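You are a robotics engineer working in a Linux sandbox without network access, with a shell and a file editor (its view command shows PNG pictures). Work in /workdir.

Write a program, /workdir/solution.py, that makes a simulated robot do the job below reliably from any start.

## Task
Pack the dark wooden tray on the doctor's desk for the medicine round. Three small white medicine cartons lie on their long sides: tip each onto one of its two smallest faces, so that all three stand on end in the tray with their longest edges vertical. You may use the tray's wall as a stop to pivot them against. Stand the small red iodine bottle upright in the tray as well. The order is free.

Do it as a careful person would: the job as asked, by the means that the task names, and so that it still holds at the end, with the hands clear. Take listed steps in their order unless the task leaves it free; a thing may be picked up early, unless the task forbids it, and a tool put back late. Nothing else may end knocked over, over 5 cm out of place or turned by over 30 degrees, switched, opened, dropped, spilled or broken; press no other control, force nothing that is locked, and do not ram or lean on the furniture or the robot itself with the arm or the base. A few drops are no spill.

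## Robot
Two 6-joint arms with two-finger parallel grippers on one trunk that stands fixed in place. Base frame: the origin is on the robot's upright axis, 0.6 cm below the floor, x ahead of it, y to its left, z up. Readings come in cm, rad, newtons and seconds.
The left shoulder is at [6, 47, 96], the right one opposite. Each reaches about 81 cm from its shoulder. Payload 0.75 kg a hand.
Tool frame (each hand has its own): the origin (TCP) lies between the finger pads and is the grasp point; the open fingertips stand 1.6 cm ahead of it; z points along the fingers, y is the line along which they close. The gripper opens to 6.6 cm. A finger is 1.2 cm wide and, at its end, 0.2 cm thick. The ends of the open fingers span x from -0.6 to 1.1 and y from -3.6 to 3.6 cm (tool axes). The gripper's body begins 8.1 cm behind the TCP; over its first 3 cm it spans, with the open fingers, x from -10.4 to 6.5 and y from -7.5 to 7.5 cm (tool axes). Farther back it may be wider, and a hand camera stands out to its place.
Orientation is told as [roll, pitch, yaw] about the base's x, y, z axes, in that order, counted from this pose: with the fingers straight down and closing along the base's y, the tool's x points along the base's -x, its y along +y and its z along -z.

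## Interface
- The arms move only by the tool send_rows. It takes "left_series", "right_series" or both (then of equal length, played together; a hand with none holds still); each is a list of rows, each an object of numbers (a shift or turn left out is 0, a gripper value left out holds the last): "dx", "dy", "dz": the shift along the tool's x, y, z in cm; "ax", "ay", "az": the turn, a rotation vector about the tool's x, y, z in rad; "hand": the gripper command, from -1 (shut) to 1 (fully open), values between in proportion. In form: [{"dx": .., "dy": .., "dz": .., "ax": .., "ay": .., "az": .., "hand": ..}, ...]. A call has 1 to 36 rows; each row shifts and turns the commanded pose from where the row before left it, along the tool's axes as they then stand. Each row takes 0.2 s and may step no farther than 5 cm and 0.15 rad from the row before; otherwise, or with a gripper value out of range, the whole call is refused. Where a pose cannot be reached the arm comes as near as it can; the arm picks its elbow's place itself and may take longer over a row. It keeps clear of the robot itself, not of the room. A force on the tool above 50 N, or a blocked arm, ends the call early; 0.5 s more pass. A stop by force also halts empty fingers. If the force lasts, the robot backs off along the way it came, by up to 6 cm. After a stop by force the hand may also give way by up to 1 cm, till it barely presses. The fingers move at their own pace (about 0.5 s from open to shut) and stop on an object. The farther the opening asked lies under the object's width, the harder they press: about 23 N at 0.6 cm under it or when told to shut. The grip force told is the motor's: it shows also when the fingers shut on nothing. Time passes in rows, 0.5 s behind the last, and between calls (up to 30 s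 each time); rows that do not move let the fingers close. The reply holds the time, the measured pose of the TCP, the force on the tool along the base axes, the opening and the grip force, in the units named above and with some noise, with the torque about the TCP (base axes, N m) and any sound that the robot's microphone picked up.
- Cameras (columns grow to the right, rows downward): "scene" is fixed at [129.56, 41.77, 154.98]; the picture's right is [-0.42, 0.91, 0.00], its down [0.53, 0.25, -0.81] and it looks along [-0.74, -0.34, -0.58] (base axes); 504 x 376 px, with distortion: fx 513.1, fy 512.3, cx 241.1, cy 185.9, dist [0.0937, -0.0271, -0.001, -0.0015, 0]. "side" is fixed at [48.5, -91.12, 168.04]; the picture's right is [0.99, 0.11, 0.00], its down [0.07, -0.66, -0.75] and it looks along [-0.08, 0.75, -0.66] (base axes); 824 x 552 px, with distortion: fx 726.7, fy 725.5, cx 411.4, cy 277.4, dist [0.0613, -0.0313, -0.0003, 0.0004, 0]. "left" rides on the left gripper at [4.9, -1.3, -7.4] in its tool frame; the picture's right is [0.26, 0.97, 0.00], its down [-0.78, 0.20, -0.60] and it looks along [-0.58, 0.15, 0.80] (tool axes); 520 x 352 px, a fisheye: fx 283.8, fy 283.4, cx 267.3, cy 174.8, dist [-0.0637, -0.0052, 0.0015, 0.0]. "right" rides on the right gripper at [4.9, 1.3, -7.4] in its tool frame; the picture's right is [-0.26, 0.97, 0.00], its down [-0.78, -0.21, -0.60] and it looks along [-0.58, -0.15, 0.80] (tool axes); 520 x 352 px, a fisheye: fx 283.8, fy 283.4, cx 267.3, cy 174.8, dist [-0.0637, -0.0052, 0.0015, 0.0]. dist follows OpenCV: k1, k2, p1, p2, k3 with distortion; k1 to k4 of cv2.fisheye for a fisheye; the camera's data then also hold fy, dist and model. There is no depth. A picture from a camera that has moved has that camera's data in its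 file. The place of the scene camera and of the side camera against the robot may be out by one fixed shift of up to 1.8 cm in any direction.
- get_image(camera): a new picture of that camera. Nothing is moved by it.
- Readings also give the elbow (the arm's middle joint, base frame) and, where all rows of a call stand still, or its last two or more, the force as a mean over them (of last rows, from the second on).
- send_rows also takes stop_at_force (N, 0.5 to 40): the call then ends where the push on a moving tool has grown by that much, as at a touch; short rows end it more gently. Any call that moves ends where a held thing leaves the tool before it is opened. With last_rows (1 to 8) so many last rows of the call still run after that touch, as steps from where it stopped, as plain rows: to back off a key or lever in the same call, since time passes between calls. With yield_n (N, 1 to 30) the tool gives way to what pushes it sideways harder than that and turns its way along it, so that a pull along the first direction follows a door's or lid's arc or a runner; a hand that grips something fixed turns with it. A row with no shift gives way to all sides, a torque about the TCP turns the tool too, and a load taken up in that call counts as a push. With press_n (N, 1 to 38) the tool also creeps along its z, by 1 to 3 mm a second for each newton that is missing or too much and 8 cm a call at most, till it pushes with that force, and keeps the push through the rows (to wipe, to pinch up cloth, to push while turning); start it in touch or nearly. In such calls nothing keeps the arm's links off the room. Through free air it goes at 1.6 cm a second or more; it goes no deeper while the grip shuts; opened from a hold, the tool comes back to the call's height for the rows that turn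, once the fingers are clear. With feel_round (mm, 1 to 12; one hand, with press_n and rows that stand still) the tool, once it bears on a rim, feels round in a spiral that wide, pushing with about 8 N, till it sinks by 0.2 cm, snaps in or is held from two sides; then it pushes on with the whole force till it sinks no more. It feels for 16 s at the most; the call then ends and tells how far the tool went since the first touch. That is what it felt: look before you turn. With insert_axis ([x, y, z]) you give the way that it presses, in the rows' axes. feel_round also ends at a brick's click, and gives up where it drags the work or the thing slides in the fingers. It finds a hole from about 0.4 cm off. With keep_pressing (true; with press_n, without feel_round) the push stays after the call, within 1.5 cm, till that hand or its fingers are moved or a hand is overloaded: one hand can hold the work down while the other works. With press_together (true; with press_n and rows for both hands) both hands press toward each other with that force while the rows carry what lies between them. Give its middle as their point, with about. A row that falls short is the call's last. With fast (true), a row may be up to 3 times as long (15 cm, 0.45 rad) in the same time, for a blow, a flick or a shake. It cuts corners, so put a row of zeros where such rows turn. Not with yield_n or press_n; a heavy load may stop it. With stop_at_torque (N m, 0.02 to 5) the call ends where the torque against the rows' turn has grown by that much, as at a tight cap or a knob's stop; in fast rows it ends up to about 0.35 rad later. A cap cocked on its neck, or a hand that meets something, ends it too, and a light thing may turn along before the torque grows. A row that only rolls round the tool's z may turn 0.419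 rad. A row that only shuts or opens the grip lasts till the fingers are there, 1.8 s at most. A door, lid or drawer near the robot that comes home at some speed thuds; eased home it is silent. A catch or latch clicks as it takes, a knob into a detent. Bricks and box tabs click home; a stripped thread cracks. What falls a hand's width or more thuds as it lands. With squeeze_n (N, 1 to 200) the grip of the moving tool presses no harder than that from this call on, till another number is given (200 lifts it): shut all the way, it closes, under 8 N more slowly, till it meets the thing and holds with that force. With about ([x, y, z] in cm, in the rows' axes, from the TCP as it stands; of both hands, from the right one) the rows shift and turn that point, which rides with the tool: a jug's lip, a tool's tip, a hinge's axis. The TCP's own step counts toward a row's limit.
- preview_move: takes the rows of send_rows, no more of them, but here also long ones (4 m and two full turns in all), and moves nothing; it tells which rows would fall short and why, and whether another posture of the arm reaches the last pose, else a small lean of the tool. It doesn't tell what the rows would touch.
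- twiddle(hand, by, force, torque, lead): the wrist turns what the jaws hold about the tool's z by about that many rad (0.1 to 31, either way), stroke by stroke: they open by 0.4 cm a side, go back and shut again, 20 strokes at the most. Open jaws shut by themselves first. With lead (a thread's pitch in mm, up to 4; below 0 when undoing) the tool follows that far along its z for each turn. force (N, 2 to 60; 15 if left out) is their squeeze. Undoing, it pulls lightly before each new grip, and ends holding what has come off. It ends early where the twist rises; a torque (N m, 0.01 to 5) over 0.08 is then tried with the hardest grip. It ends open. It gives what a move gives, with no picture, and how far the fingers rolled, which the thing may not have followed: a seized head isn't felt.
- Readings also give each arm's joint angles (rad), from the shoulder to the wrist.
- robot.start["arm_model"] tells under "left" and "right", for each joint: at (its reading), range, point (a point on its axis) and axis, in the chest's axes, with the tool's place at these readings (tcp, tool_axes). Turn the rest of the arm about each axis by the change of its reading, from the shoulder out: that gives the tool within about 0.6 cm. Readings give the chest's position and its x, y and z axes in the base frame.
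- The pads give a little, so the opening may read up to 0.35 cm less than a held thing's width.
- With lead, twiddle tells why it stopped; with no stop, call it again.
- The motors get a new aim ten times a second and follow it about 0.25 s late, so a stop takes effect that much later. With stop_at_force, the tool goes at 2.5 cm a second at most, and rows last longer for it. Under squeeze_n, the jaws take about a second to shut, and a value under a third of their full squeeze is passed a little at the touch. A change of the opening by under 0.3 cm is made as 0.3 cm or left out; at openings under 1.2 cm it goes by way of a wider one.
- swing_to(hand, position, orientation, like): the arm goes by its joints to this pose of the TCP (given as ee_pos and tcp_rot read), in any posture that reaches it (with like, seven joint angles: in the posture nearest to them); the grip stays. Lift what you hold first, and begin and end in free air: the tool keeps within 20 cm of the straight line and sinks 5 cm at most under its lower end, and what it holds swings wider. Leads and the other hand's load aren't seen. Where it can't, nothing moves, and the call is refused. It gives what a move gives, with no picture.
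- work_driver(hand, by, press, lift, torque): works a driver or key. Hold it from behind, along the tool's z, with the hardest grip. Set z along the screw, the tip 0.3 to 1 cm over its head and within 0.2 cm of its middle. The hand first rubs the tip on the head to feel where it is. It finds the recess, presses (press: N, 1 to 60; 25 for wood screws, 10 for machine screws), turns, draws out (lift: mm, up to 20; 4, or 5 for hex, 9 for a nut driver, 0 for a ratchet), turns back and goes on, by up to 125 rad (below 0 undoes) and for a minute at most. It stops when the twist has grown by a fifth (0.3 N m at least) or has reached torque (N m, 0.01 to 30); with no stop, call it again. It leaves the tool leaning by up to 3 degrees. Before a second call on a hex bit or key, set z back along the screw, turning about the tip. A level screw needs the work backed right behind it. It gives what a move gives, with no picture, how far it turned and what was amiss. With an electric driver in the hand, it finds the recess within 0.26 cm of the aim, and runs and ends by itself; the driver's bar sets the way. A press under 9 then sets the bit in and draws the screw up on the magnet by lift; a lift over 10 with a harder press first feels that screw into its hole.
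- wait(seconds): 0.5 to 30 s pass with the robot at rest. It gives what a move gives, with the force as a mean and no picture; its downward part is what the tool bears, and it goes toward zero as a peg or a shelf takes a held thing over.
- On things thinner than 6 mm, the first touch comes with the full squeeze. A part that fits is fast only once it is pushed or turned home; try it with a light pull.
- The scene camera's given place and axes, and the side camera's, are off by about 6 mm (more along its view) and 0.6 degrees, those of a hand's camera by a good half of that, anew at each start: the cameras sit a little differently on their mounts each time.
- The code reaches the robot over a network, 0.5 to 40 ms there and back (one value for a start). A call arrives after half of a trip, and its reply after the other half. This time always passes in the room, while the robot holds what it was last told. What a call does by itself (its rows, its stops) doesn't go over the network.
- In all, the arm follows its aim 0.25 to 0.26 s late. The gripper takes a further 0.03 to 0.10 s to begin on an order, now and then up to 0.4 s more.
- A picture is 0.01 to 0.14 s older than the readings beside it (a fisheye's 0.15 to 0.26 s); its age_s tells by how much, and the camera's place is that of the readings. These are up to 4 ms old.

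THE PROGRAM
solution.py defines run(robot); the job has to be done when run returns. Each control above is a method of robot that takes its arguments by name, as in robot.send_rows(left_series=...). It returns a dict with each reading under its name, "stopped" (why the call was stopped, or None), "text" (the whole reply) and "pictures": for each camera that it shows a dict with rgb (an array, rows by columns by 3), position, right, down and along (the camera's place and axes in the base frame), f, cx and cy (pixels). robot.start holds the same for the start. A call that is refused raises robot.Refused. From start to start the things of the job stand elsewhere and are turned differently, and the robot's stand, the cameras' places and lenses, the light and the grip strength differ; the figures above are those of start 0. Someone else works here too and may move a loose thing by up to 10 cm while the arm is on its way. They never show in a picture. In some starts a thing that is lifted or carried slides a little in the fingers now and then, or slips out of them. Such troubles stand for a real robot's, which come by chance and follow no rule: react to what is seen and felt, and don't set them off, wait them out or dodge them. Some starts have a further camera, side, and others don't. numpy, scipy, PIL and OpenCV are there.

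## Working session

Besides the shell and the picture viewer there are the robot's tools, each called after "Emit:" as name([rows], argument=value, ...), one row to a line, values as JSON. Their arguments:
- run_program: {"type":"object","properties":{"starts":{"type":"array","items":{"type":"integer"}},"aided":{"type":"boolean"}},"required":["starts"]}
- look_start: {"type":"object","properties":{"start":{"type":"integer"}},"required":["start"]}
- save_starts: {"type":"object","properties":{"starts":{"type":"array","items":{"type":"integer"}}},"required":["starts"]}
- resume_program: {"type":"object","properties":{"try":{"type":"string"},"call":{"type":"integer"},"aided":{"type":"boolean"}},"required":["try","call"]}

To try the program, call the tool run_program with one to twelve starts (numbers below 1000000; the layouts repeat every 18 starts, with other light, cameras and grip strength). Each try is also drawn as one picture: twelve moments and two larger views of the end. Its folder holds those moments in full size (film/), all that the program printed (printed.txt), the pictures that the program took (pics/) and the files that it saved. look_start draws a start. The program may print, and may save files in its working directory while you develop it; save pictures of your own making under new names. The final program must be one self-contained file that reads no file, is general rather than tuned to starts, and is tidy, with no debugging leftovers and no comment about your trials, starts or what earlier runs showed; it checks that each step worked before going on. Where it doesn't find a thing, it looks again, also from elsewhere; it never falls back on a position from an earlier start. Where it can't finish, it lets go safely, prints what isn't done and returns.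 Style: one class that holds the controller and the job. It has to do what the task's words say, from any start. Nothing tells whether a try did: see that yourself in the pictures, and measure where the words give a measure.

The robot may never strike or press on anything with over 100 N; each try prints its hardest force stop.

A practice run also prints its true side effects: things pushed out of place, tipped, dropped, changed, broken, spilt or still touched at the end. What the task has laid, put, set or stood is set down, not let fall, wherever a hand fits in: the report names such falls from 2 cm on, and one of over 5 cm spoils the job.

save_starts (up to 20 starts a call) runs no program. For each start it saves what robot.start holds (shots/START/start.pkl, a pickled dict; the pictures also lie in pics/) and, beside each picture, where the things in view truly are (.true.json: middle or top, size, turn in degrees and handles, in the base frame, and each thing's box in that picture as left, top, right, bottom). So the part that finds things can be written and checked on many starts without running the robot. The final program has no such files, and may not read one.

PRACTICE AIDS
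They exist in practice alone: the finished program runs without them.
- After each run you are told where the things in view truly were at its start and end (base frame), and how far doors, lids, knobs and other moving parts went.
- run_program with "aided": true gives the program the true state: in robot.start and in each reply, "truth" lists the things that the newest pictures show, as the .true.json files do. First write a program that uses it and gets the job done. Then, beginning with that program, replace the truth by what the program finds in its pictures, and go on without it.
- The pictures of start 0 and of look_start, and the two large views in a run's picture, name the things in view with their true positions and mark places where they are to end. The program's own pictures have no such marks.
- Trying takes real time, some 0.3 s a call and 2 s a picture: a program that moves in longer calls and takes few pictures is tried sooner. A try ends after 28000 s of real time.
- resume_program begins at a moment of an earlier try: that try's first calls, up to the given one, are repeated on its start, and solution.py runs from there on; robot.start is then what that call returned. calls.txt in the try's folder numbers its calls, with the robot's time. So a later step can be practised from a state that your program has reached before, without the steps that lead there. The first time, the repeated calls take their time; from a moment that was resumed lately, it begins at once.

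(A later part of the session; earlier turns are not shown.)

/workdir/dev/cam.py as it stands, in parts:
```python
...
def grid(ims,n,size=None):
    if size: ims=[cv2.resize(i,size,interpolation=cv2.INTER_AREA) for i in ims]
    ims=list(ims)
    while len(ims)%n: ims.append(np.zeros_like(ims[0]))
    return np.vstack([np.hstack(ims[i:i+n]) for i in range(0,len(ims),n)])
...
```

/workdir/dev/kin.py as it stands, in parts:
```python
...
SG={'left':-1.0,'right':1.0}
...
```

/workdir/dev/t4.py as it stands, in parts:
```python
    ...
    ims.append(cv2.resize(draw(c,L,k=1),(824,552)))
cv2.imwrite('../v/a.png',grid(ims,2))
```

```bash
cd /workdir/dev; grep -E "^(carton|bottle)|err|shut|over |open |lifted" ../runs/007_start9/printed.txt | head -56 | cut -c1-110; cat > t7.py <<'E'
from cam import *
import sys
log=pickle.load(open(sys.argv[1],'rb'))
tags=sys.argv[2].split(',')
ims=[]
for e in log:
    if e['tag'] in tags and e['cam'] in SG:
        im=e['pic']['rgb'][:,:,::-1].copy(); cv2.putText(im,e['tag']+' '+e['cam'],(5,340),0,0.6,(0,255,255),1); ims.append(im)
cv2.imwrite('../v/a.png',grid(ims[:int(sys.argv[3])],4))
E
python3 t7.py ../runs/007_start9/log.pkl hover,shut,low 16
```

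```text
carton right [30.4  2.9 76.3] [-28.    62.    10.87] [56.38 -3.41 79.  ]
   hover err [-0.09 -0.14  0.21] [-0.3 -0.   0.4] F [-9.9, -13.9, 3.5] 6.59 0.0
      hover [30.4, 2.9, 76.3] [7.8, 3.0, 5.0] 114.0 0 [73.8, 78.8]
   near err [ 0.09  0.2  -0.13] [-0.1 -0.1 -0.2] F [3.1, 2.7, 5.9] 6.59 0.2
   grip err [-0.24  0.01  0.01] [0.3 0.  0.4] F [-0.3, -1.6, 5.8] 6.59 0.0
   shut err [-0.29 -0.13 -0.28] [-0.1  0.2  0.2] F [-0.8, -2.6, 4.8] 2.92 6.8
      shut [30.0, 2.7, 76.3] [7.8, 3.0, 5.0] 116.0 1 [73.8, 78.8]
   lift err [-0.13 -0.06 -0.96] [-0.9  0.9 -0. ] F [-1.1, -1.4, -9.7] 2.92 6.9
      lifted [30.1, 2.9, 82.0] [7.8, 3.0, 5.0] 115.0 0 [79.5, 84.5]
   over err [-0.24  0.15 -0.11] [-0.2  0.3  0.2] F [-7.0, -7.3, 5.8] 2.92 7.3
      over [55.1, -3.0, 82.1] [7.8, 3.0, 5.0] -125.0 88 [78.1, 86.1]
   low err [-0.13 -0.1  -0.38] [-0.3  0.5  0.2] F [-11.7, -13.4, 7.5] 2.92 7.0
   down0.4 err [0.05 0.14 0.06] [0.2 0.4 0.1] F [-11.5, -14.4, 7.1] 2.92 6.9
   down-0.2 err [0.13 0.29 0.54] [ 0.9 -0.3  0.3] F [-0.2, 0.7, 6.4] 2.92 6.7
   down-0.8 err [0.11 0.24 0.69] [ 0.9 -0.3  0.2] F [-6.7, -7.1, 11.9] 2.94 7.6
   open err [ 0.18  0.11 -0.19] [ 0.7 -0.3  0.1] F [-3.7, -5.1, 1.5] 6.02 0.0
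      open [55.5, -2.9, 79.0] [7.8, 3.0, 5.0] 25.0 90 [75.1, 82.9]
   up err [-0.1   0.01 -0.4 ] [0.2 0.7 0. ] F [2.5, 4.2, -8.7] 6.02 0.1
carton right [30.1 -8.5 76.3] [-20.    70.    -0.38] [46.07 -7.45 79.  ]
   hover err [-0.21 -0.01  0.26] [-0.1  0.  -0.7] F [-13.0, -19.5, 0.7] 6.59 0.2
      hover [30.1, -8.5, 76.3] [7.8, 3.0, 5.0] -130.0 0 [73.8, 78.8]
   near err [ 0.13 -0.   -0.17] [-0.2 -0.3  0.6] F [3.1, 5.2, 4.3] 6.59 0.2
   grip err [0.02 0.   0.05] [-0.3 -0.   0.5] F [1.3, 2.3, 6.8] 6.59 0.0
   shut err [-0.01 -0.22 -0.38] [-0.6  0.3  0.2] F [4.6, 7.4, 3.7] 2.92 6.7
      shut [30.4, -8.7, 76.3] [7.8, 3.0, 5.0] -128.0 0 [73.8, 78.8]
   lift err [-0.01 -0.1  -1.21] [-1.1  0.8  0.1] F [-1.1, -1.8, -10.1] 2.92 6.8
      lifted [30.3, -8.6, 81.9] [7.8, 3.0, 5.0] -128.0 1 [79.3, 84.4]
   over err [-0.26 -0.09 -0.14] [-0.   0.3  0.2] F [-3.8, -7.4, 6.9] 2.92 6.9
      over [45.0, -7.2, 82.4] [7.8, 3.0, 5.0] -93.0 90 [78.4, 86.3]
   low err [ 0.22 -0.07 -0.07] [-0.3  0.3  0.1] F [-6.4, -13.0, 6.6] 2.92 7.1
   down0.4 err [ 0.02 -0.15 -0.03] [-0.1 -0.1 -0.1] F [-4.8, -12.5, 7.3] 2.92 6.9
   down-0.2 err [0.07 0.21 0.14] [0.4 0.  0.3] F [-6.5, -12.2, 8.7] 2.92 7.2
   down-0.8 err [0.06 0.17 0.55] [ 0.8 -0.6 -0. ] F [-5.9, -13.4, 12.6] 2.94 7.5
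   open err [-0.01  0.01 -0.76] [ 0.4 -0.4 -0.1] F [-3.9, -9.4, 8.1] 6.02 0.1
      open [45.2, -6.9, 79.0] [7.8, 3.0, 5.0] 30.0 90 [75.1, 82.9]
   up err [-0.03 -0.04 -0.01] [0.2 0.3 0. ] F [5.9, 11.4, -10.8] 6.02 0.3
bottle left [25.3  19.5  78.05] [ 22.   22.  -23.7] [55.83  7.08 79.35]
   hover err [-0.02 -0.15  0.26] [-0.2 -0.2 -0.3] F [2.7, -0.6, 6.0] 6.59 0.0
      hover [25.3, 19.5, 78.0] [4.0, 4.0, 8.5] -137.0 0 [73.8, 82.3]
   near err [-0.   -0.11 -0.06] [-0.1 -0.1 -0.3] F [1.3, -2.4, 6.4] 6.59 0.1
   grip err [0.03 0.12 0.03] [0.1 0.1 0. ] F [3.0, -2.0, 5.3] 6.59 0.2
   shut err [-0.02  0.25 -0.14] [0.2 0.1 0.1] F [-0.6, -0.3, 3.5] 3.83 13.8
      shut [25.4, 19.4, 78.0] [4.0, 4.0, 8.5] -137.0 0 [73.8, 82.3]
   lift err [ 0.02  0.01 -0.37] [0.6 0.4 0.1] F [0.6, 0.0, -10.1] 3.83 13.9
      lifted [25.2, 19.0, 84.4] [4.0, 4.0, 8.5] -138.0 1 [80.1, 88.7]
   over err [-0.12  0.1  -0.57] [0.3 0.6 0.2] F [3.2, -2.9, 5.1] 3.83 13.9
      over [56.0, 7.2, 82.4] [4.0, 4.0, 8.5] -29.0 4 [78.0, 86.8]
   low err [-0.01  0.02 -0.05] [0.1 0.3 0.1] F [3.9, -2.6, 4.8] 3.83 14.1
   down0.4 err [ 0.02 -0.03  0.19] [-0.3 -0.2 -0.2] F [3.9, -3.5, 4.1] 3.83 14.1
   down-0.2 err [ 0.13 -0.1   0.25] [-0.3 -0.3 -0.2] F [-16.7, 14.1, 2.9] 3.83 14.0
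   down-0.8 err [ 0.21 -0.24  0.7 ] [-0.6 -0.9 -0.5] F [-0.7, 0.6, 6.1] 3.83 14.3
   open err [ 0.05 -0.11 -0.58] [-0.3 -0.5 -0.5] F [4.6, -2.9, 3.5] 6.59 0.1
      open [56.2, 6.8, 79.3] [4.0, 4.0, 8.5] -31.0 0 [75.1, 83.6]
   up err [-0.22  0.02 -1.28] [ 0.7  1.3 -0.1] F [-1.0, 1.1, -7.9] 6.59 0.0
carton right [ 33.9 -17.7  76.3] [-36.    54.    23.69] [45.34  6.53 79.  ]
   hover err [ 0.15 -0.46 -0.2 ] [-0.6  0.1 -0.1] F [-8.6, -16.0, 2.6] 6.59 0.0
```

View /workdir/v/a.png

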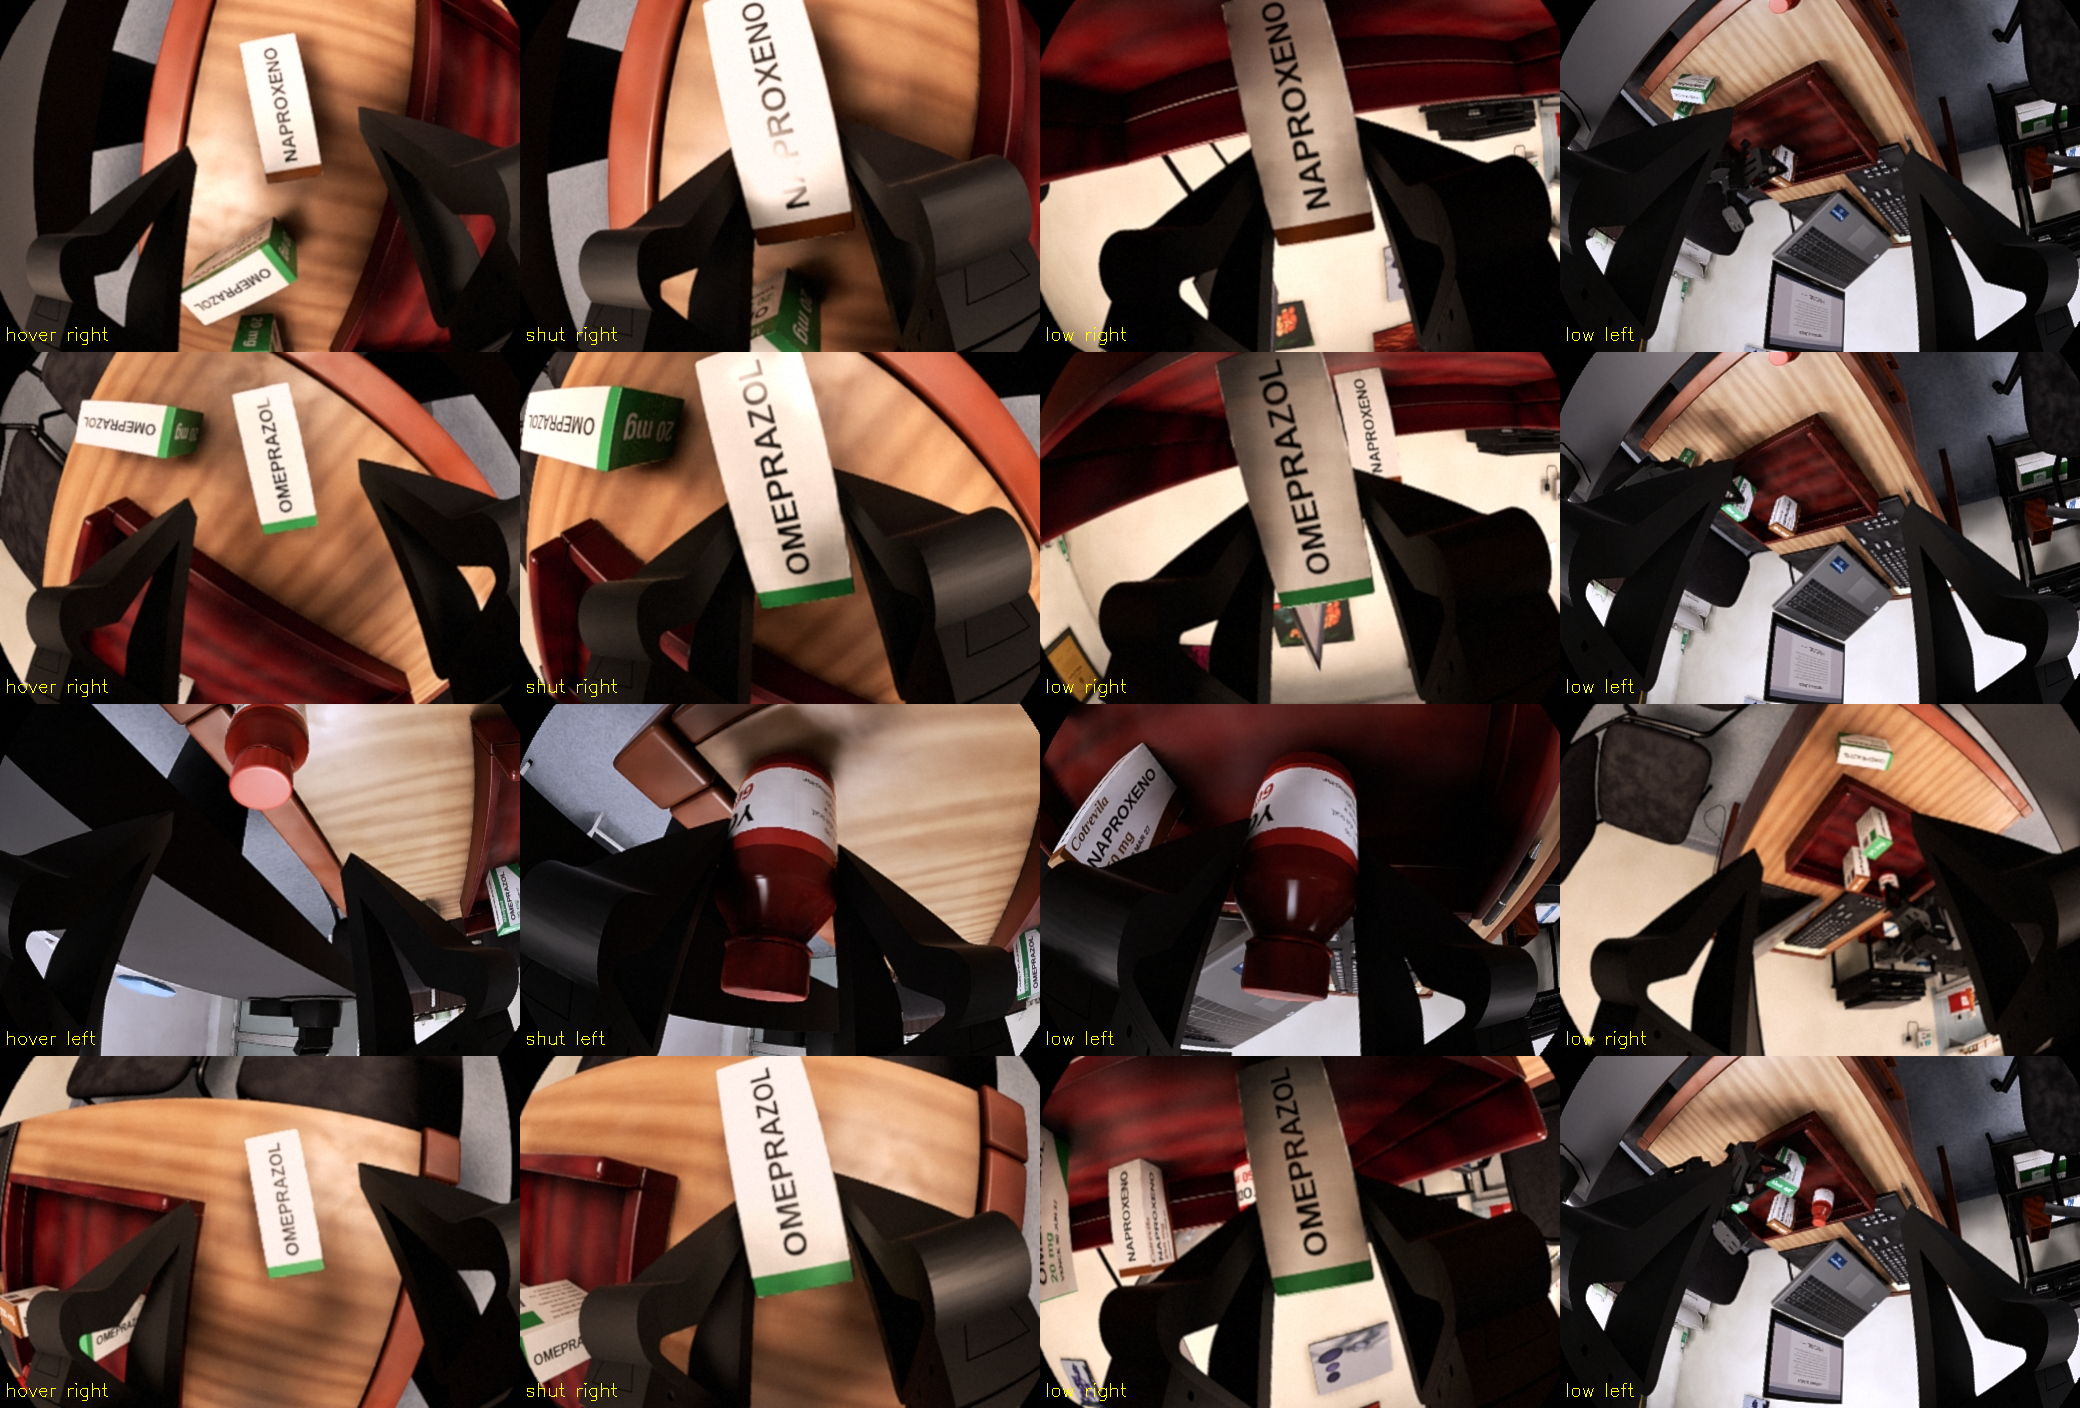

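```bash
cd /workdir/dev && ls -la && cat p0_head.py p3_init.py p1_arm.py
```

```text
total 108
drwxr-xr-x 2 agent agent  4096 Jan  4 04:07 .
drwxr-xr-x 8 agent agent  4096 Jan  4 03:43 ..
-rw-r--r-- 1 agent agent  1197 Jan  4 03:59 a.txt
-rw-r--r-- 1 agent agent  3616 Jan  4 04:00 aided1.py
-rw-r--r-- 1 agent agent  1273 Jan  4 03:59 b.txt
-rw-r--r-- 1 agent agent  2363 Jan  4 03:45 cam.py
-rw-r--r-- 1 agent agent   512 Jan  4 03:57 devlib.py
-rw-r--r-- 1 agent agent  1693 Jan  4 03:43 explore1.py
-rw-r--r-- 1 agent agent   941 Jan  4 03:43 job1.py
-rw-r--r-- 1 agent agent   816 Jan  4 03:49 job2.py
-rw-r--r-- 1 agent agent  1597 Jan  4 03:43 kin.py
-rw-r--r-- 1 agent agent  4712 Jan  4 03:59 p0_head.py
-rw-r--r-- 1 agent agent  6001 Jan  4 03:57 p1_arm.py
-rw-r--r-- 1 agent agent 13341 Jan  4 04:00 p2_plan.py
-rw-r--r-- 1 agent agent  1053 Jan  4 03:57 p3_init.py
-rw-r--r-- 1 agent agent   584 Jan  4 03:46 t1.py
-rw-r--r-- 1 agent agent   873 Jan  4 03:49 t2.py
-rw-r--r-- 1 agent agent   368 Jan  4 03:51 t3.py
-rw-r--r-- 1 agent agent   725 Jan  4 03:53 t4.py
-rw-r--r-- 1 agent agent   823 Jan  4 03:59 t5.py
-rw-r--r-- 1 agent agent   961 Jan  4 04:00 t6.py
-rw-r--r-- 1 agent agent   346 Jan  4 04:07 t7.py
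"""Stand three medicine cartons on end, and the iodine bottle upright, in the wooden tray.

A carton is gripped across its thickness with the hand leaning one way, turned by a
right angle in the air and set down with the hand leaning the other way. Things and
cameras are located by fitting shape models to the edges in the pictures.
Lengths are in cm and angles in rad.
"""
import itertools
import math
from types import SimpleNamespace as Record

import cv2
import numpy as np
from scipy.spatial.transform import Rotation

UP = np.array([0.0, 0.0, 1.0])
EYE = np.eye(3)

# The robot. Joints: waist, shoulder, elbow, forearm roll, wrist pitch, wrist roll.
SIDE = {"left": -1.0, "right": 1.0}
UPPER_ARM, ELBOW_OFFSET, FOREARM, HAND = math.hypot(30, 6), math.atan2(6, 30), 30.0, 19.98
JOINT_MIN = np.array([-1.0, -1.5, 0.42, -2.8, 0.28, -2.95])
JOINT_MAX = np.array([2.0, 1.15, 2.9, 2.8, 2.12, 2.95])
FINGERS_DOWN = np.diag([-1.0, 1.0, -1.0])
FULL_OPENING = 6.6
DECK = (np.array([-5.0, 0.0, 80.5]), np.array([21.0, 62.0, 3.0]))
# Parts of the hand in tool axes, each given by two cross-sections (x from, to, y from, to, z).
# A finger's y counts from its pad.
FINGER_PARTS = [((-0.6, 1.1, 0.0, 0.3, 1.6), (-3.1, 3.2, 0.6, 2.8, -5.3)),
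                ((-3.1, 3.2, 0.6, 2.8, -5.3), (-2.2, 2.2, 0.6, 2.8, -7.7))]
BODY_PARTS = [((-2.3, 2.0, -7.6, 7.6, -7.7), (-3.0, 3.0, -7.6, 7.6, -10.4)),
              ((-3.7, 3.0, -3.0, 3.0, -10.4), (-3.7, 3.5, -3.5, 3.5, -22.0)),
              ((-10.5, -10.1, -2.5, 2.5, -9.9), (-11.3, -3.5, -2.5, 2.5, -12.1)),
              ((-11.3, -3.5, -2.5, 2.5, -12.1), (-7.5, -3.5, -2.5, 2.5, -14.2)),
              ((4.3, 5.9, -2.4, 2.4, -7.4), (2.0, 6.5, -2.4, 2.4, -8.8))]

# The things, as half sizes; their own z is the axis that has to end vertical.
HALF = {"carton": np.array([1.5, 2.5, 3.9]), "bottle": np.array([2.0, 2.0, 4.25])}
POSTURE = {"end": EYE,
           "side": np.array([[0.0, 0.0, 1.0], [1.0, 0.0, 0.0], [0.0, 1.0, 0.0]]),
           "flat": np.array([[0.0, 0.0, 1.0], [0.0, -1.0, 0.0], [1.0, 0.0, 0.0]])}
# The tray's x runs from its low front wall to its back wall; z counts from the desk.
TRAY_X, TRAY_Y, TRAY_WALL = 11.5, 16.0, 1.2
TRAY_FOOT, TRAY_FLOOR, TRAY_FRONT, TRAY_RIM = 0.3, 1.3, 3.5, 6.1

SQUEEZE = {"carton": 8.0, "bottle": 14.0}
HOVER = {"pick": 6.5, "place": 3.5}


def turn(vector):
    """Rotation matrix of a rotation vector."""
    return cv2.Rodrigues(np.asarray(vector, float))[0]


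def turn_between(start, end):
    """Rotation vector, in the base frame, that takes one set of axes to another."""
    return Rotation.from_matrix(end @ start.T).as_rotvec()


def about_z(angle):
    c, s = math.cos(angle), math.sin(angle)
    return np.array([[c, -s, 0.0], [s, c, 0.0], [0.0, 0.0, 1.0]])


def about_y(angle):
    c, s = math.cos(angle), math.sin(angle)
    return np.array([[c, 0.0, s], [0.0, 1.0, 0.0], [-s, 0.0, c]])


def tool_axes(heading, lean):
    """Tool axes with level jaws; the fingers point down and, by lean, towards heading."""
    return about_z(heading) @ about_y(-lean) @ FINGERS_DOWN


def pose(p, R):
    return Record(p=np.asarray(p, float), R=R)


def chain(a, b):
    """Pose b, given in the frame of a, in the frame that a is given in."""
    return pose(a.p + a.R @ b.p, a.R @ b.R)


def inverse(a):
    return pose(-a.R.T @ a.p, a.R.T)


def raised(a, height):
    return pose(a.p + height * UP, a.R)


def block(frame, low, high):
    """Box between two corners of a frame."""
    low, high = np.asarray(low, float), np.asarray(high, float)
    return Record(p=frame.p + frame.R @ (low + high) / 2, R=frame.R, half=abs(high - low) / 2, round=False)


def lattice(near, far, spacing):
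    """Points all over the surface of a part that is given by two cross-sections."""
    near, far = np.array(near), np.array(far)
    extent = [max(near[1] - near[0], far[1] - far[0]), max(near[3] - near[2], far[3] - far[2]), abs(far[4] - near[4])]
    steps = np.stack(np.meshgrid(*[np.linspace(0, 1, int(e / spacing) + 2) for e in extent]), -1).reshape(-1, 3)
    a, b, c = steps[(steps % 1 == 0).any(axis=1)].T
    x0, x1, y0, y1, z = (near + c[:, None] * (far - near)).T
    return np.c_[x0 + a * (x1 - x0), y0 + b * (y1 - y0), z]


def distance(points, solid):
    """Distance of points from a box or a cylinder, negative inside it."""
    x, y, z = np.abs(solid.R.T @ (points.reshape(-1, 3) - solid.p).T)
    if solid.round:
        x, y = np.hypot(x, y), 0 * y
    x, y, z = x - solid.half[0], y - solid.half[1], z - solid.half[2]
    outside = np.sqrt(np.maximum(x, 0) ** 2 + np.maximum(y, 0) ** 2 + np.maximum(z, 0) ** 2)
    return (outside + np.minimum(np.maximum(np.maximum(x, y), z), 0)).reshape(points.shape[:-1])


class TrayPacker:
    """Controller for the two arms, and the job."""

    def __init__(self, robot):
        self.robot = robot
        self.finger = [lattice(*part, 1.3) for part in FINGER_PARTS]
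        self.body = [lattice(*part, 2.2) for part in BODY_PARTS]
        self.arms = {}
        for name, side in SIDE.items():
            shoulder = np.add(robot.start["chest position"], robot.start["arm_model"][name]["point"][1])
            lag = np.array([[0.003, 0.026, 0.006, 0.002, 0.004, 0.005], [-0.003, -0.008, -0.010, -0.002, -0.004, -0.005]])
            arm = Record(name=name, side=side, shoulder=shoulder, lag=lag, rising=np.zeros(6, int), touching=False)
            arm.home = self.joints_for(arm, pose([27, -30 * side, 108], tool_axes(0.8 * side, 0.3)))
            self.arms[name] = arm
        self.read(robot.start)
        for arm in self.arms.values():
            arm.command = arm.q.copy()
        self.tray, self.things = None, []

    def other(self, arm):
        return self.arms["left" if arm.name == "right" else "right"]

    # ------------------------------------------------------------------ kinematics

    def forward(self, arm, q):
        """Tool pose at the given joint angles, with the places of elbow and wrist."""
        waist = about_z(arm.side * q[0])
        elbow = arm.shoulder + (waist @ about_y(q[1] + ELBOW_OFFSET))[:, 2] * UPPER_ARM
        forearm = waist @ about_y(q[1] + q[2])
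        wrist = elbow + forearm[:, 2] * FOREARM
        axes = forearm @ about_z(arm.side * q[3]) @ about_y(q[4]) @ about_z(arm.side * q[5])
        return Record(p=wrist + axes[:, 2] * HAND, R=axes, elbow=elbow, wrist=wrist)

    def reach_wrist(self, arm, wrist):
        """Waist, shoulder and elbow angles that bring the wrist as near as can be to a point."""
        x, y, z = wrist - arm.shoulder
        cosine = (x * x + y * y + z * z - UPPER_ARM ** 2 - FOREARM ** 2) / (2 * UPPER_ARM * FOREARM)
        bend = math.acos(min(max(cosine, -1.0), 0.98))
        slope = math.atan2(math.hypot(x, y), z) - math.atan2(FOREARM * math.sin(bend),
                                                             UPPER_ARM + FOREARM * math.cos(bend))
        return [arm.side * math.atan2(y, x), slope - ELBOW_OFFSET, bend + ELBOW_OFFSET]

    def joints_for(self, arm, tool):
        """Joint angles for a tool pose; they may lie outside the working range."""
        q = self.reach_wrist(arm, tool.p - tool.R[:, 2] * HAND)
        rest = (about_z(arm.side * q[0]) @ about_y(q[1] + q[2])).T @ tool.R
        return np.array(q + [arm.side * math.atan2(rest[1, 2], rest[0, 2]), math.acos(min(rest[2, 2], 1.0)),
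                             arm.side * math.atan2(rest[2, 1], -rest[2, 0])])

    @staticmethod
    def joint_room(q):
        """How far joint angles are from the nearest end of their working range."""
        return min((q - JOINT_MIN).min(), (JOINT_MAX - q).min())

    def straight(self, arm, start, goal):
        """Joint path along which the tool goes in a straight line from joints start to a pose."""
        begin = self.forward(arm, start)
        shift, twist = goal.p - begin.p, turn_between(begin.R, goal.R)
        path = [self.joints_for(arm, pose(begin.p + t * shift, turn(t * twist) @ begin.R))
                for t in np.linspace(0, 1, 9)[1:]]
        return np.unwrap([start] + path, axis=0)

    def sweep(self, arm, start, goal):
        """Joint path on which the wrist joints turn evenly and the tool keeps near the straight line."""
        begin, end = self.forward(arm, start), self.forward(arm, goal)
        path = []
        for t in np.linspace(0, 1, 21):
            q = start + t * (goal - start)
            for _ in range(4):
                now = self.forward(arm, q)
                q[:3] = self.reach_wrist(arm, now.wrist + 0.6 * (begin.p + t * (end.p - begin.p) - now.p))
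            path.append(q)

    # ------------------------------------------------------------------ motion

    def read(self, reply):
        for arm in self.arms.values():
            arm.q = np.delete(np.array(reply[arm.name + "_joint angles"], float), 2)
            arm.opening = reply[arm.name + "_opening"]

    def send(self, arm, rows, **options):
        """Play rows; False if the robot ended them early."""
        for first in range(0, len(rows), 36):
            reply = self.robot.send_rows(**{arm.name + "_series": rows[first:first + 36]}, **options)
            self.read(reply)
            if reply["stopped"]:
                arm.command = arm.q.copy()
                return False
        return True

    def follow(self, arm, path, pace):
        """Run along a joint path at up to pace cm a row, aiming ahead by each joint's friction lag."""
        tools = [self.forward(arm, q) for q in path]
        lengths = [max(np.linalg.norm(b.p - a.p), 22 * np.linalg.norm(turn_between(a.R, b.R)), 14 * abs(qb - qa).max())
                   for a, b, qa, qb in zip(tools, tools[1:], path, path[1:])]
        marks = np.r_[0, np.cumsum(np.array(lengths) + 1e-6)]
        t = np.linspace(0, 1, int(1.3 * marks[-1] / pace) + 3)[1:]
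        aims = np.array([np.interp((0.4 * t + 0.6 * t * t * (3 - 2 * t)) * marks[-1], marks, q) for q in path.T]).T
        rows, turned_at, joints = [], arm.q.copy(), np.arange(6)
        lag, moved = arm.q - arm.command, np.zeros(6, bool)
        for aim in aims:
            going = abs(aim - turned_at) > 0.002
            arm.rising[going] = (aim > turned_at)[going]
            turned_at[going] = aim[going]
            moved |= going
            rows += self.rows_to(arm, aim - np.where(moved, arm.lag[arm.rising, joints], lag))
        done = self.send(arm, rows)
        if done and not arm.touching:
            arm.lag[arm.rising, joints] = np.where(moved, np.clip(arm.q - arm.command, -0.07, 0.07),
                                                   arm.lag[arm.rising, joints])
        return done

    def rows_to(self, arm, command):
        """Rows that take the commanded pose to that of the given joint angles."""
        begin, end = self.forward(arm, arm.command), self.forward(arm, command)
        count = int(max(np.linalg.norm(end.p - begin.p) / 4.5, np.linalg.norm(turn_between(begin.R, end.R)) / 0.14)) + 1
        rows = []
        for q in np.linspace(arm.command, command, count + 1)[1:]:
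            end = self.forward(arm, q)
            step = np.r_[begin.R.T @ (end.p - begin.p), begin.R.T @ turn_between(begin.R, end.R)]
            rows.append(dict(zip(("dx", "dy", "dz", "ax", "ay", "az"), step.tolist())))
            begin = end
        arm.command = command
        return rows

    def go_straight(self, arm, tool, pace=1.0):
        """Move the tool, as the joints read it, in a straight line."""
        return self.follow(arm, self.straight(arm, arm.q, tool), pace)

    def set_jaws(self, arm, opening, squeeze=None):
        options = {} if squeeze is None else {"squeeze_n": squeeze}
        self.send(arm, [{"hand": 2 * opening / FULL_OPENING - 1}] + [{"dx": 0.0}] * 3, **options)
```

```bash
cd /workdir/dev && cat p2_plan.py
```

```text
    # ------------------------------------------------------------------ the scene as solids

    def in_tray(self, point):
        x, y, _ = (point - self.tray.p) @ self.tray.R
        return abs(x) < TRAY_X and abs(y) < TRAY_Y

    def resting(self, kind, posture, x, y, heading):
        """A thing that rests at a spot, on the desk or on the tray's floor."""
        axes = about_z(heading) @ POSTURE[posture]
        p = np.array([x, y, self.tray.p[2] + abs(axes[2]) @ HALF[kind]])
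        p[2] += TRAY_FLOOR * self.in_tray(p)
        return Record(kind=kind, posture=posture, p=p, R=axes, half=HALF[kind], round=kind == "bottle")

    def packed(self, thing):
        return thing.posture == "end" and self.in_tray(thing.p)

    def tray_walls(self):
        x, y, w = TRAY_X, TRAY_Y, TRAY_WALL
        return [block(self.tray, (-x, -y, TRAY_FOOT), (w - x, y, TRAY_FRONT)),
                block(self.tray, (x - w, -y, TRAY_FOOT), (x, y, TRAY_RIM)),
                block(self.tray, (-x, -y, TRAY_FOOT), (x, w - y, TRAY_RIM)),
                block(self.tray, (-x, y - w, TRAY_FOOT), (x, y, TRAY_RIM))]

    def supports(self):
        return [block(self.tray, (-60, -80, -20), (80, 80, 0)),
                block(self.tray, (-TRAY_X, -TRAY_Y, 0), (TRAY_X, TRAY_Y, TRAY_FLOOR))]

    def all_but(self, thing):
        return [other for other in self.things if other is not thing]

    def fixtures(self, arm):
        """What an arm always has to keep clear of: the tray's walls, the desk's far part and the robot."""
        idle = self.forward(self.other(arm), self.other(arm).home)
        return self.tray_walls() + [block(self.tray, (TRAY_X + 4, -60, 0), (80, 60, 60)),
                                    block(pose(DECK[0], EYE), -DECK[1] - 1.5, DECK[1] + 1.5),
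                                    block(idle, (-15, -12, -27), (10, 12, 5))]

    def hand_parts(self, opening):
        """Surface points, in tool axes, of each convex part of the hand."""
        return self.body + [(finger + [0, opening / 2, 0]) * [1, way, 1] for way in (-1, 1) for finger in self.finger]

    def hand_cloud(self, tools, opening):
        """Points on the hand at these poses, with the room that each needs for the hand's errors."""
        points = np.vstack(self.hand_parts(opening))
        need = 0.3 + 0.07 * np.hypot(points[:, 0], points[:, 2])
        return Record(points=np.array([tool.p + points @ tool.R.T for tool in tools], np.float32), need=need, rooms={})

    @staticmethod
    def load_cloud(kind, places):
        """Points on a thing at these poses."""
        x, y, z = HALF[kind] * ([0.9, 0.9, 1] if kind == "bottle" else 1)
        points = lattice((-x, x, -y, y, -z), (-x, x, -y, y, z), 1.8)
        return Record(points=np.array([place.p + points @ place.R.T for place in places]), need=0.0, rooms={})

    @staticmethod
    def room(cloud, solids):
        """For each pose of a cloud, the room that is left between it and the solids."""
        for solid in solids:
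            if id(solid) not in cloud.rooms:
                cloud.rooms[id(solid)] = solid, (distance(cloud.points, solid) - cloud.need).min(axis=1)
        return np.min([cloud.rooms[id(solid)][1] for solid in solids] + [np.full(len(cloud.points), 99.0)], axis=0)

    # ------------------------------------------------------------------ planning

    @staticmethod
    def merit(room, enough):
        """Zero for enough room, falling ever faster below that, and minus infinity for none."""
        return np.where(room > 0, -np.maximum(1 - room / enough, 0) ** 2, -np.inf)

    def column_room(self, arm, tool):
        """Joint room on the way straight down to a tool pose; negative where that can't be done."""
        low, high = self.joints_for(arm, tool), self.joints_for(arm, raised(tool, HOVER["pick"] + 1))
        return min(self.joint_room(low), self.joint_room(high)) if abs(high - low).max() < 1.2 else -1.0

    @staticmethod
    def grip_shapes(thing, arm, tipping):
        """Ways to put the jaws round a thing: (heading, lean, width, offset of the TCP from its middle)."""
        if thing.posture == "end" and thing.round:
            outward = math.atan2(*(thing.p - arm.shoulder)[1::-1])
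            return [(outward + swing, lean, 4.0, 0.5 * UP)
                    for swing in np.radians([0, -25, 25, -50, 50, -80, 80]) for lean in np.radians([22, 35, 50])]
        if thing.posture == "end":
            return [(math.atan2(*(way * thing.R[1::-1, 1])), lean, 3.0, 2.0 * UP)
                    for way in (-1, 1) for lean in np.radians([-22, 0, 22, 35, 50])]
        axis = thing.R[:, 2]
        width = 4.0 if thing.round else 2 * abs(np.cross(UP, axis) @ thing.R) @ thing.half
        above = 0.3 if thing.round else max(abs(thing.R[2]) @ thing.half - 1.2, 0.5)
        if not tipping:
            ends, alongs, leans = (axis, -axis), (0.0,) if thing.round else (0.0, 2.0), (-22, 0, 22, 35)
        elif thing.round:
            ends, alongs, leans = (axis,), (0.5,), (-40, -30)
        else:
            ends, alongs, leans = (axis, -axis), (1.9, 0.6), (-36, -28, -20)
        return [(math.atan2(end[1], end[0]), math.radians(lean), width, along * end + above * UP)
                for end in ends for along in alongs for lean in leans]

    def grips(self, thing, tipping=True):
        """The ways in which a hand can take a thing, were there no other loose things."""
        found = []
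        for arm in self.arms.values():
            fixtures = self.fixtures(arm)
            for heading, lean, width, offset in self.grip_shapes(thing, arm, tipping):
                tool = pose(thing.p + offset, tool_axes(heading, lean))
                joint_room = self.column_room(arm, tool)
                if joint_room <= 0 or self.room(self.hand_cloud([tool], width), self.supports())[0] < -0.4:
                    continue
                for opening in {min(width + gap, FULL_OPENING) for gap in (1.8, 2.6, 3.6)}:
                    cloud = self.hand_cloud([raised(tool, height) for height in (0, 3, HOVER["pick"])], opening)
                    room = min(self.room(cloud, fixtures).min(), (opening - width) / 2 - 0.3)
                    if room > 0:
                        found.append(Record(
                            arm=arm, thing=thing, tool=tool, lean=lean, width=width, opening=opening, cloud=cloud,
                            room=room, merit=self.merit(joint_room, 0.2), held=chain(inverse(tool), thing),
                            end_lean=lean + (math.pi / 2 if tipping and thing.posture != "end" else 0)))
        return found

    def grip_merit(self, grip, others):
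        return grip.merit + 3 * self.merit(min(grip.room, self.room(grip.cloud, others).min()), 1.4)

    def set_down(self, grip, lean, x, y, heading):
        """Poses of the tool and of what it holds when that is lowered onto a spot."""
        axes = tool_axes(heading, lean)
        thing = Record(**{**vars(grip.thing), "R": axes @ grip.held.R})
        thing.posture = self.posture_of(thing)
        spot = np.array([x, y, self.tray.p[2]])
        thing.p = spot + (TRAY_FLOOR * self.in_tray(spot) + self.depth(thing)) * UP
        return pose(thing.p - axes @ grip.held.p, axes), thing

    @staticmethod
    def posture_of(thing):
        vertical = int(np.argmax(abs(thing.R[2])))
        return "end" if vertical == 2 else "side" if vertical == 1 or thing.round else "flat"

    @staticmethod
    def depth(thing):
        """How far the lowest point of a thing lies under its middle."""
        if thing.round:
            return abs(thing.R[2, 2]) * thing.half[2] + math.hypot(*thing.R[2, :2]) * thing.half[0]
        return abs(thing.R[2]) @ thing.half

    def places(self, grip, lean):
        """The ways to set down in the tray what a grip holds, were there no other loose things."""
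        arm, found = grip.arm, []
        for across, along in itertools.product((5.5, 2.0, -1.5, -5.0), np.linspace(-10.5, 10.5, 7)):
            x, y, _ = self.tray.p + self.tray.R @ [across, along, 0]
            outward = math.atan2(y - arm.shoulder[1], x - arm.shoulder[0])
            for swing in np.radians([0, -15, 15, -30, 30, -45, 45, -60, 60]):
                tool, thing = self.set_down(grip, lean, x, y, outward + swing)
                joint_room = self.column_room(arm, tool)
                if joint_room > 0:
                    found.append(Record(tool=tool, thing=thing, lean=lean, spot=(x, y, outward + swing),
                                        merit=self.merit(joint_room, 0.25) - 0.1 * abs(swing) + 0.02 * across))
        if not found:
            return None
        return Record(options=found, solids=self.fixtures(arm), supports=self.supports(),
                      hand=self.hand_cloud([place.tool for place in found], min(grip.width + 3.0, FULL_OPENING)),
                      load=self.load_cloud(grip.thing.kind, [place.thing for place in found]))

    def best_places(self, places, others, count):
        """The best few of these places, each at another spot, among the given loose things: (merit, place)."""
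        if places is None:
            return []
        merits = (np.array([place.merit for place in places.options])
                  + 3 * self.merit(self.room(places.hand, places.solids + places.supports + others), 2.0)
                  + 2 * self.merit(self.room(places.load, places.solids) - 1.0, 1.5)
                  + 2 * self.merit(self.room(places.load, others) - 1.0, 3.5))
        best = {}
        for index in np.argsort(-merits):
            if np.isfinite(merits[index]) and len(best) < count:
                best.setdefault(places.options[index].spot[:2], (merits[index], places.options[index]))
        return list(best.values())

    def route(self, arm, start, goal, opening, grip=None):
        """The lowest clear joint path from joints start up, across and down to a tool pose, or None."""
        begin = self.forward(arm, start)
        solids = self.fixtures(arm) + self.supports() + self.all_but(grip and grip.thing)
        for rise in (0, 2, 4, 6, 9, 12, 16, 20):
            level = min(begin.p[2], goal.p[2]) + rise
            up = self.straight(arm, start, raised(begin, max(level - begin.p[2], 0)))
            down = self.straight(arm, self.joints_for(arm, goal), raised(goal, max(level - goal.p[2], 0)))[::-1]
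            across = self.sweep(arm, up[-1], down[0])
            path = np.vstack([up, across[1:], down[1:]])
            if min(self.joint_room(q) for q in path) < min(self.joint_room(start), 0) - 0.1:
                continue
            tools = [self.forward(arm, q) for q in across]
            rooms = self.room(self.hand_cloud(tools, opening), solids)
            if grip:
                loads = self.load_cloud(grip.thing.kind, [chain(tool, grip.held) for tool in tools])
                rooms = np.minimum(rooms, self.room(loads, solids) - 0.5)
            if rooms.min() >= 1.5:
                return path
        return None

    def can_carry(self, grip, place):
        start = self.joints_for(grip.arm, raised(grip.tool, HOVER["pick"]))
        return self.route(grip.arm, start, raised(place.tool, HOVER["place"]), grip.width, grip) is not None

    def plan(self):
        """Beam search over orders, grips and places: the first (grip, place) of the best way on, or None."""
        todo = [thing for thing in self.things if not self.packed(thing)]
        grips = {id(thing): self.grips(thing) for thing in todo}
        places, ways = {}, []
        beam = [Record(merit=0.0, todo=todo, done=[thing for thing in self.things if self.packed(thing)], first=None)]
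        while beam:
            grown = []
            for way in beam:
                for thing in way.todo:
                    rest = [other for other in way.todo if other is not thing]
                    best = {}
                    for grip in grips[id(thing)]:
                        key = thing.posture, grip.arm.name, grip.lean, round(np.linalg.norm(grip.held.p), 1)
                        merit = self.grip_merit(grip, rest + way.done)
                        if merit > best.get(key, (-np.inf,))[0]:
                            best[key] = merit, grip
                    for key, (merit, grip) in best.items():
                        if key not in places:
                            places[key] = self.places(grip, grip.end_lean)
                        grown += [Record(merit=way.merit + merit + more, todo=rest, done=way.done + [place.thing],
                                         first=way.first or (grip, place))
                                  for more, place in self.best_places(places[key], rest + way.done, 8)]
            beam = self.spread(grown)
            ways = beam + ways
        return next((way for way in ways if self.can_carry(*way.first)), None)

    @staticmethod
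    def spread(ways):
        """The best ways, but few of those that have the same things left, and one for each set of spots."""
        kept = {}
        for way in sorted(ways, key=lambda way: -way.merit):
            group = kept.setdefault(tuple(id(thing) for thing in way.todo), {})
            if len(group) < 10:
                group.setdefault(frozenset(tuple(thing.p[:2].round()) for thing in way.done), way)
        return sorted((way for group in kept.values() for way in group.values()), key=lambda way: -way.merit)
```

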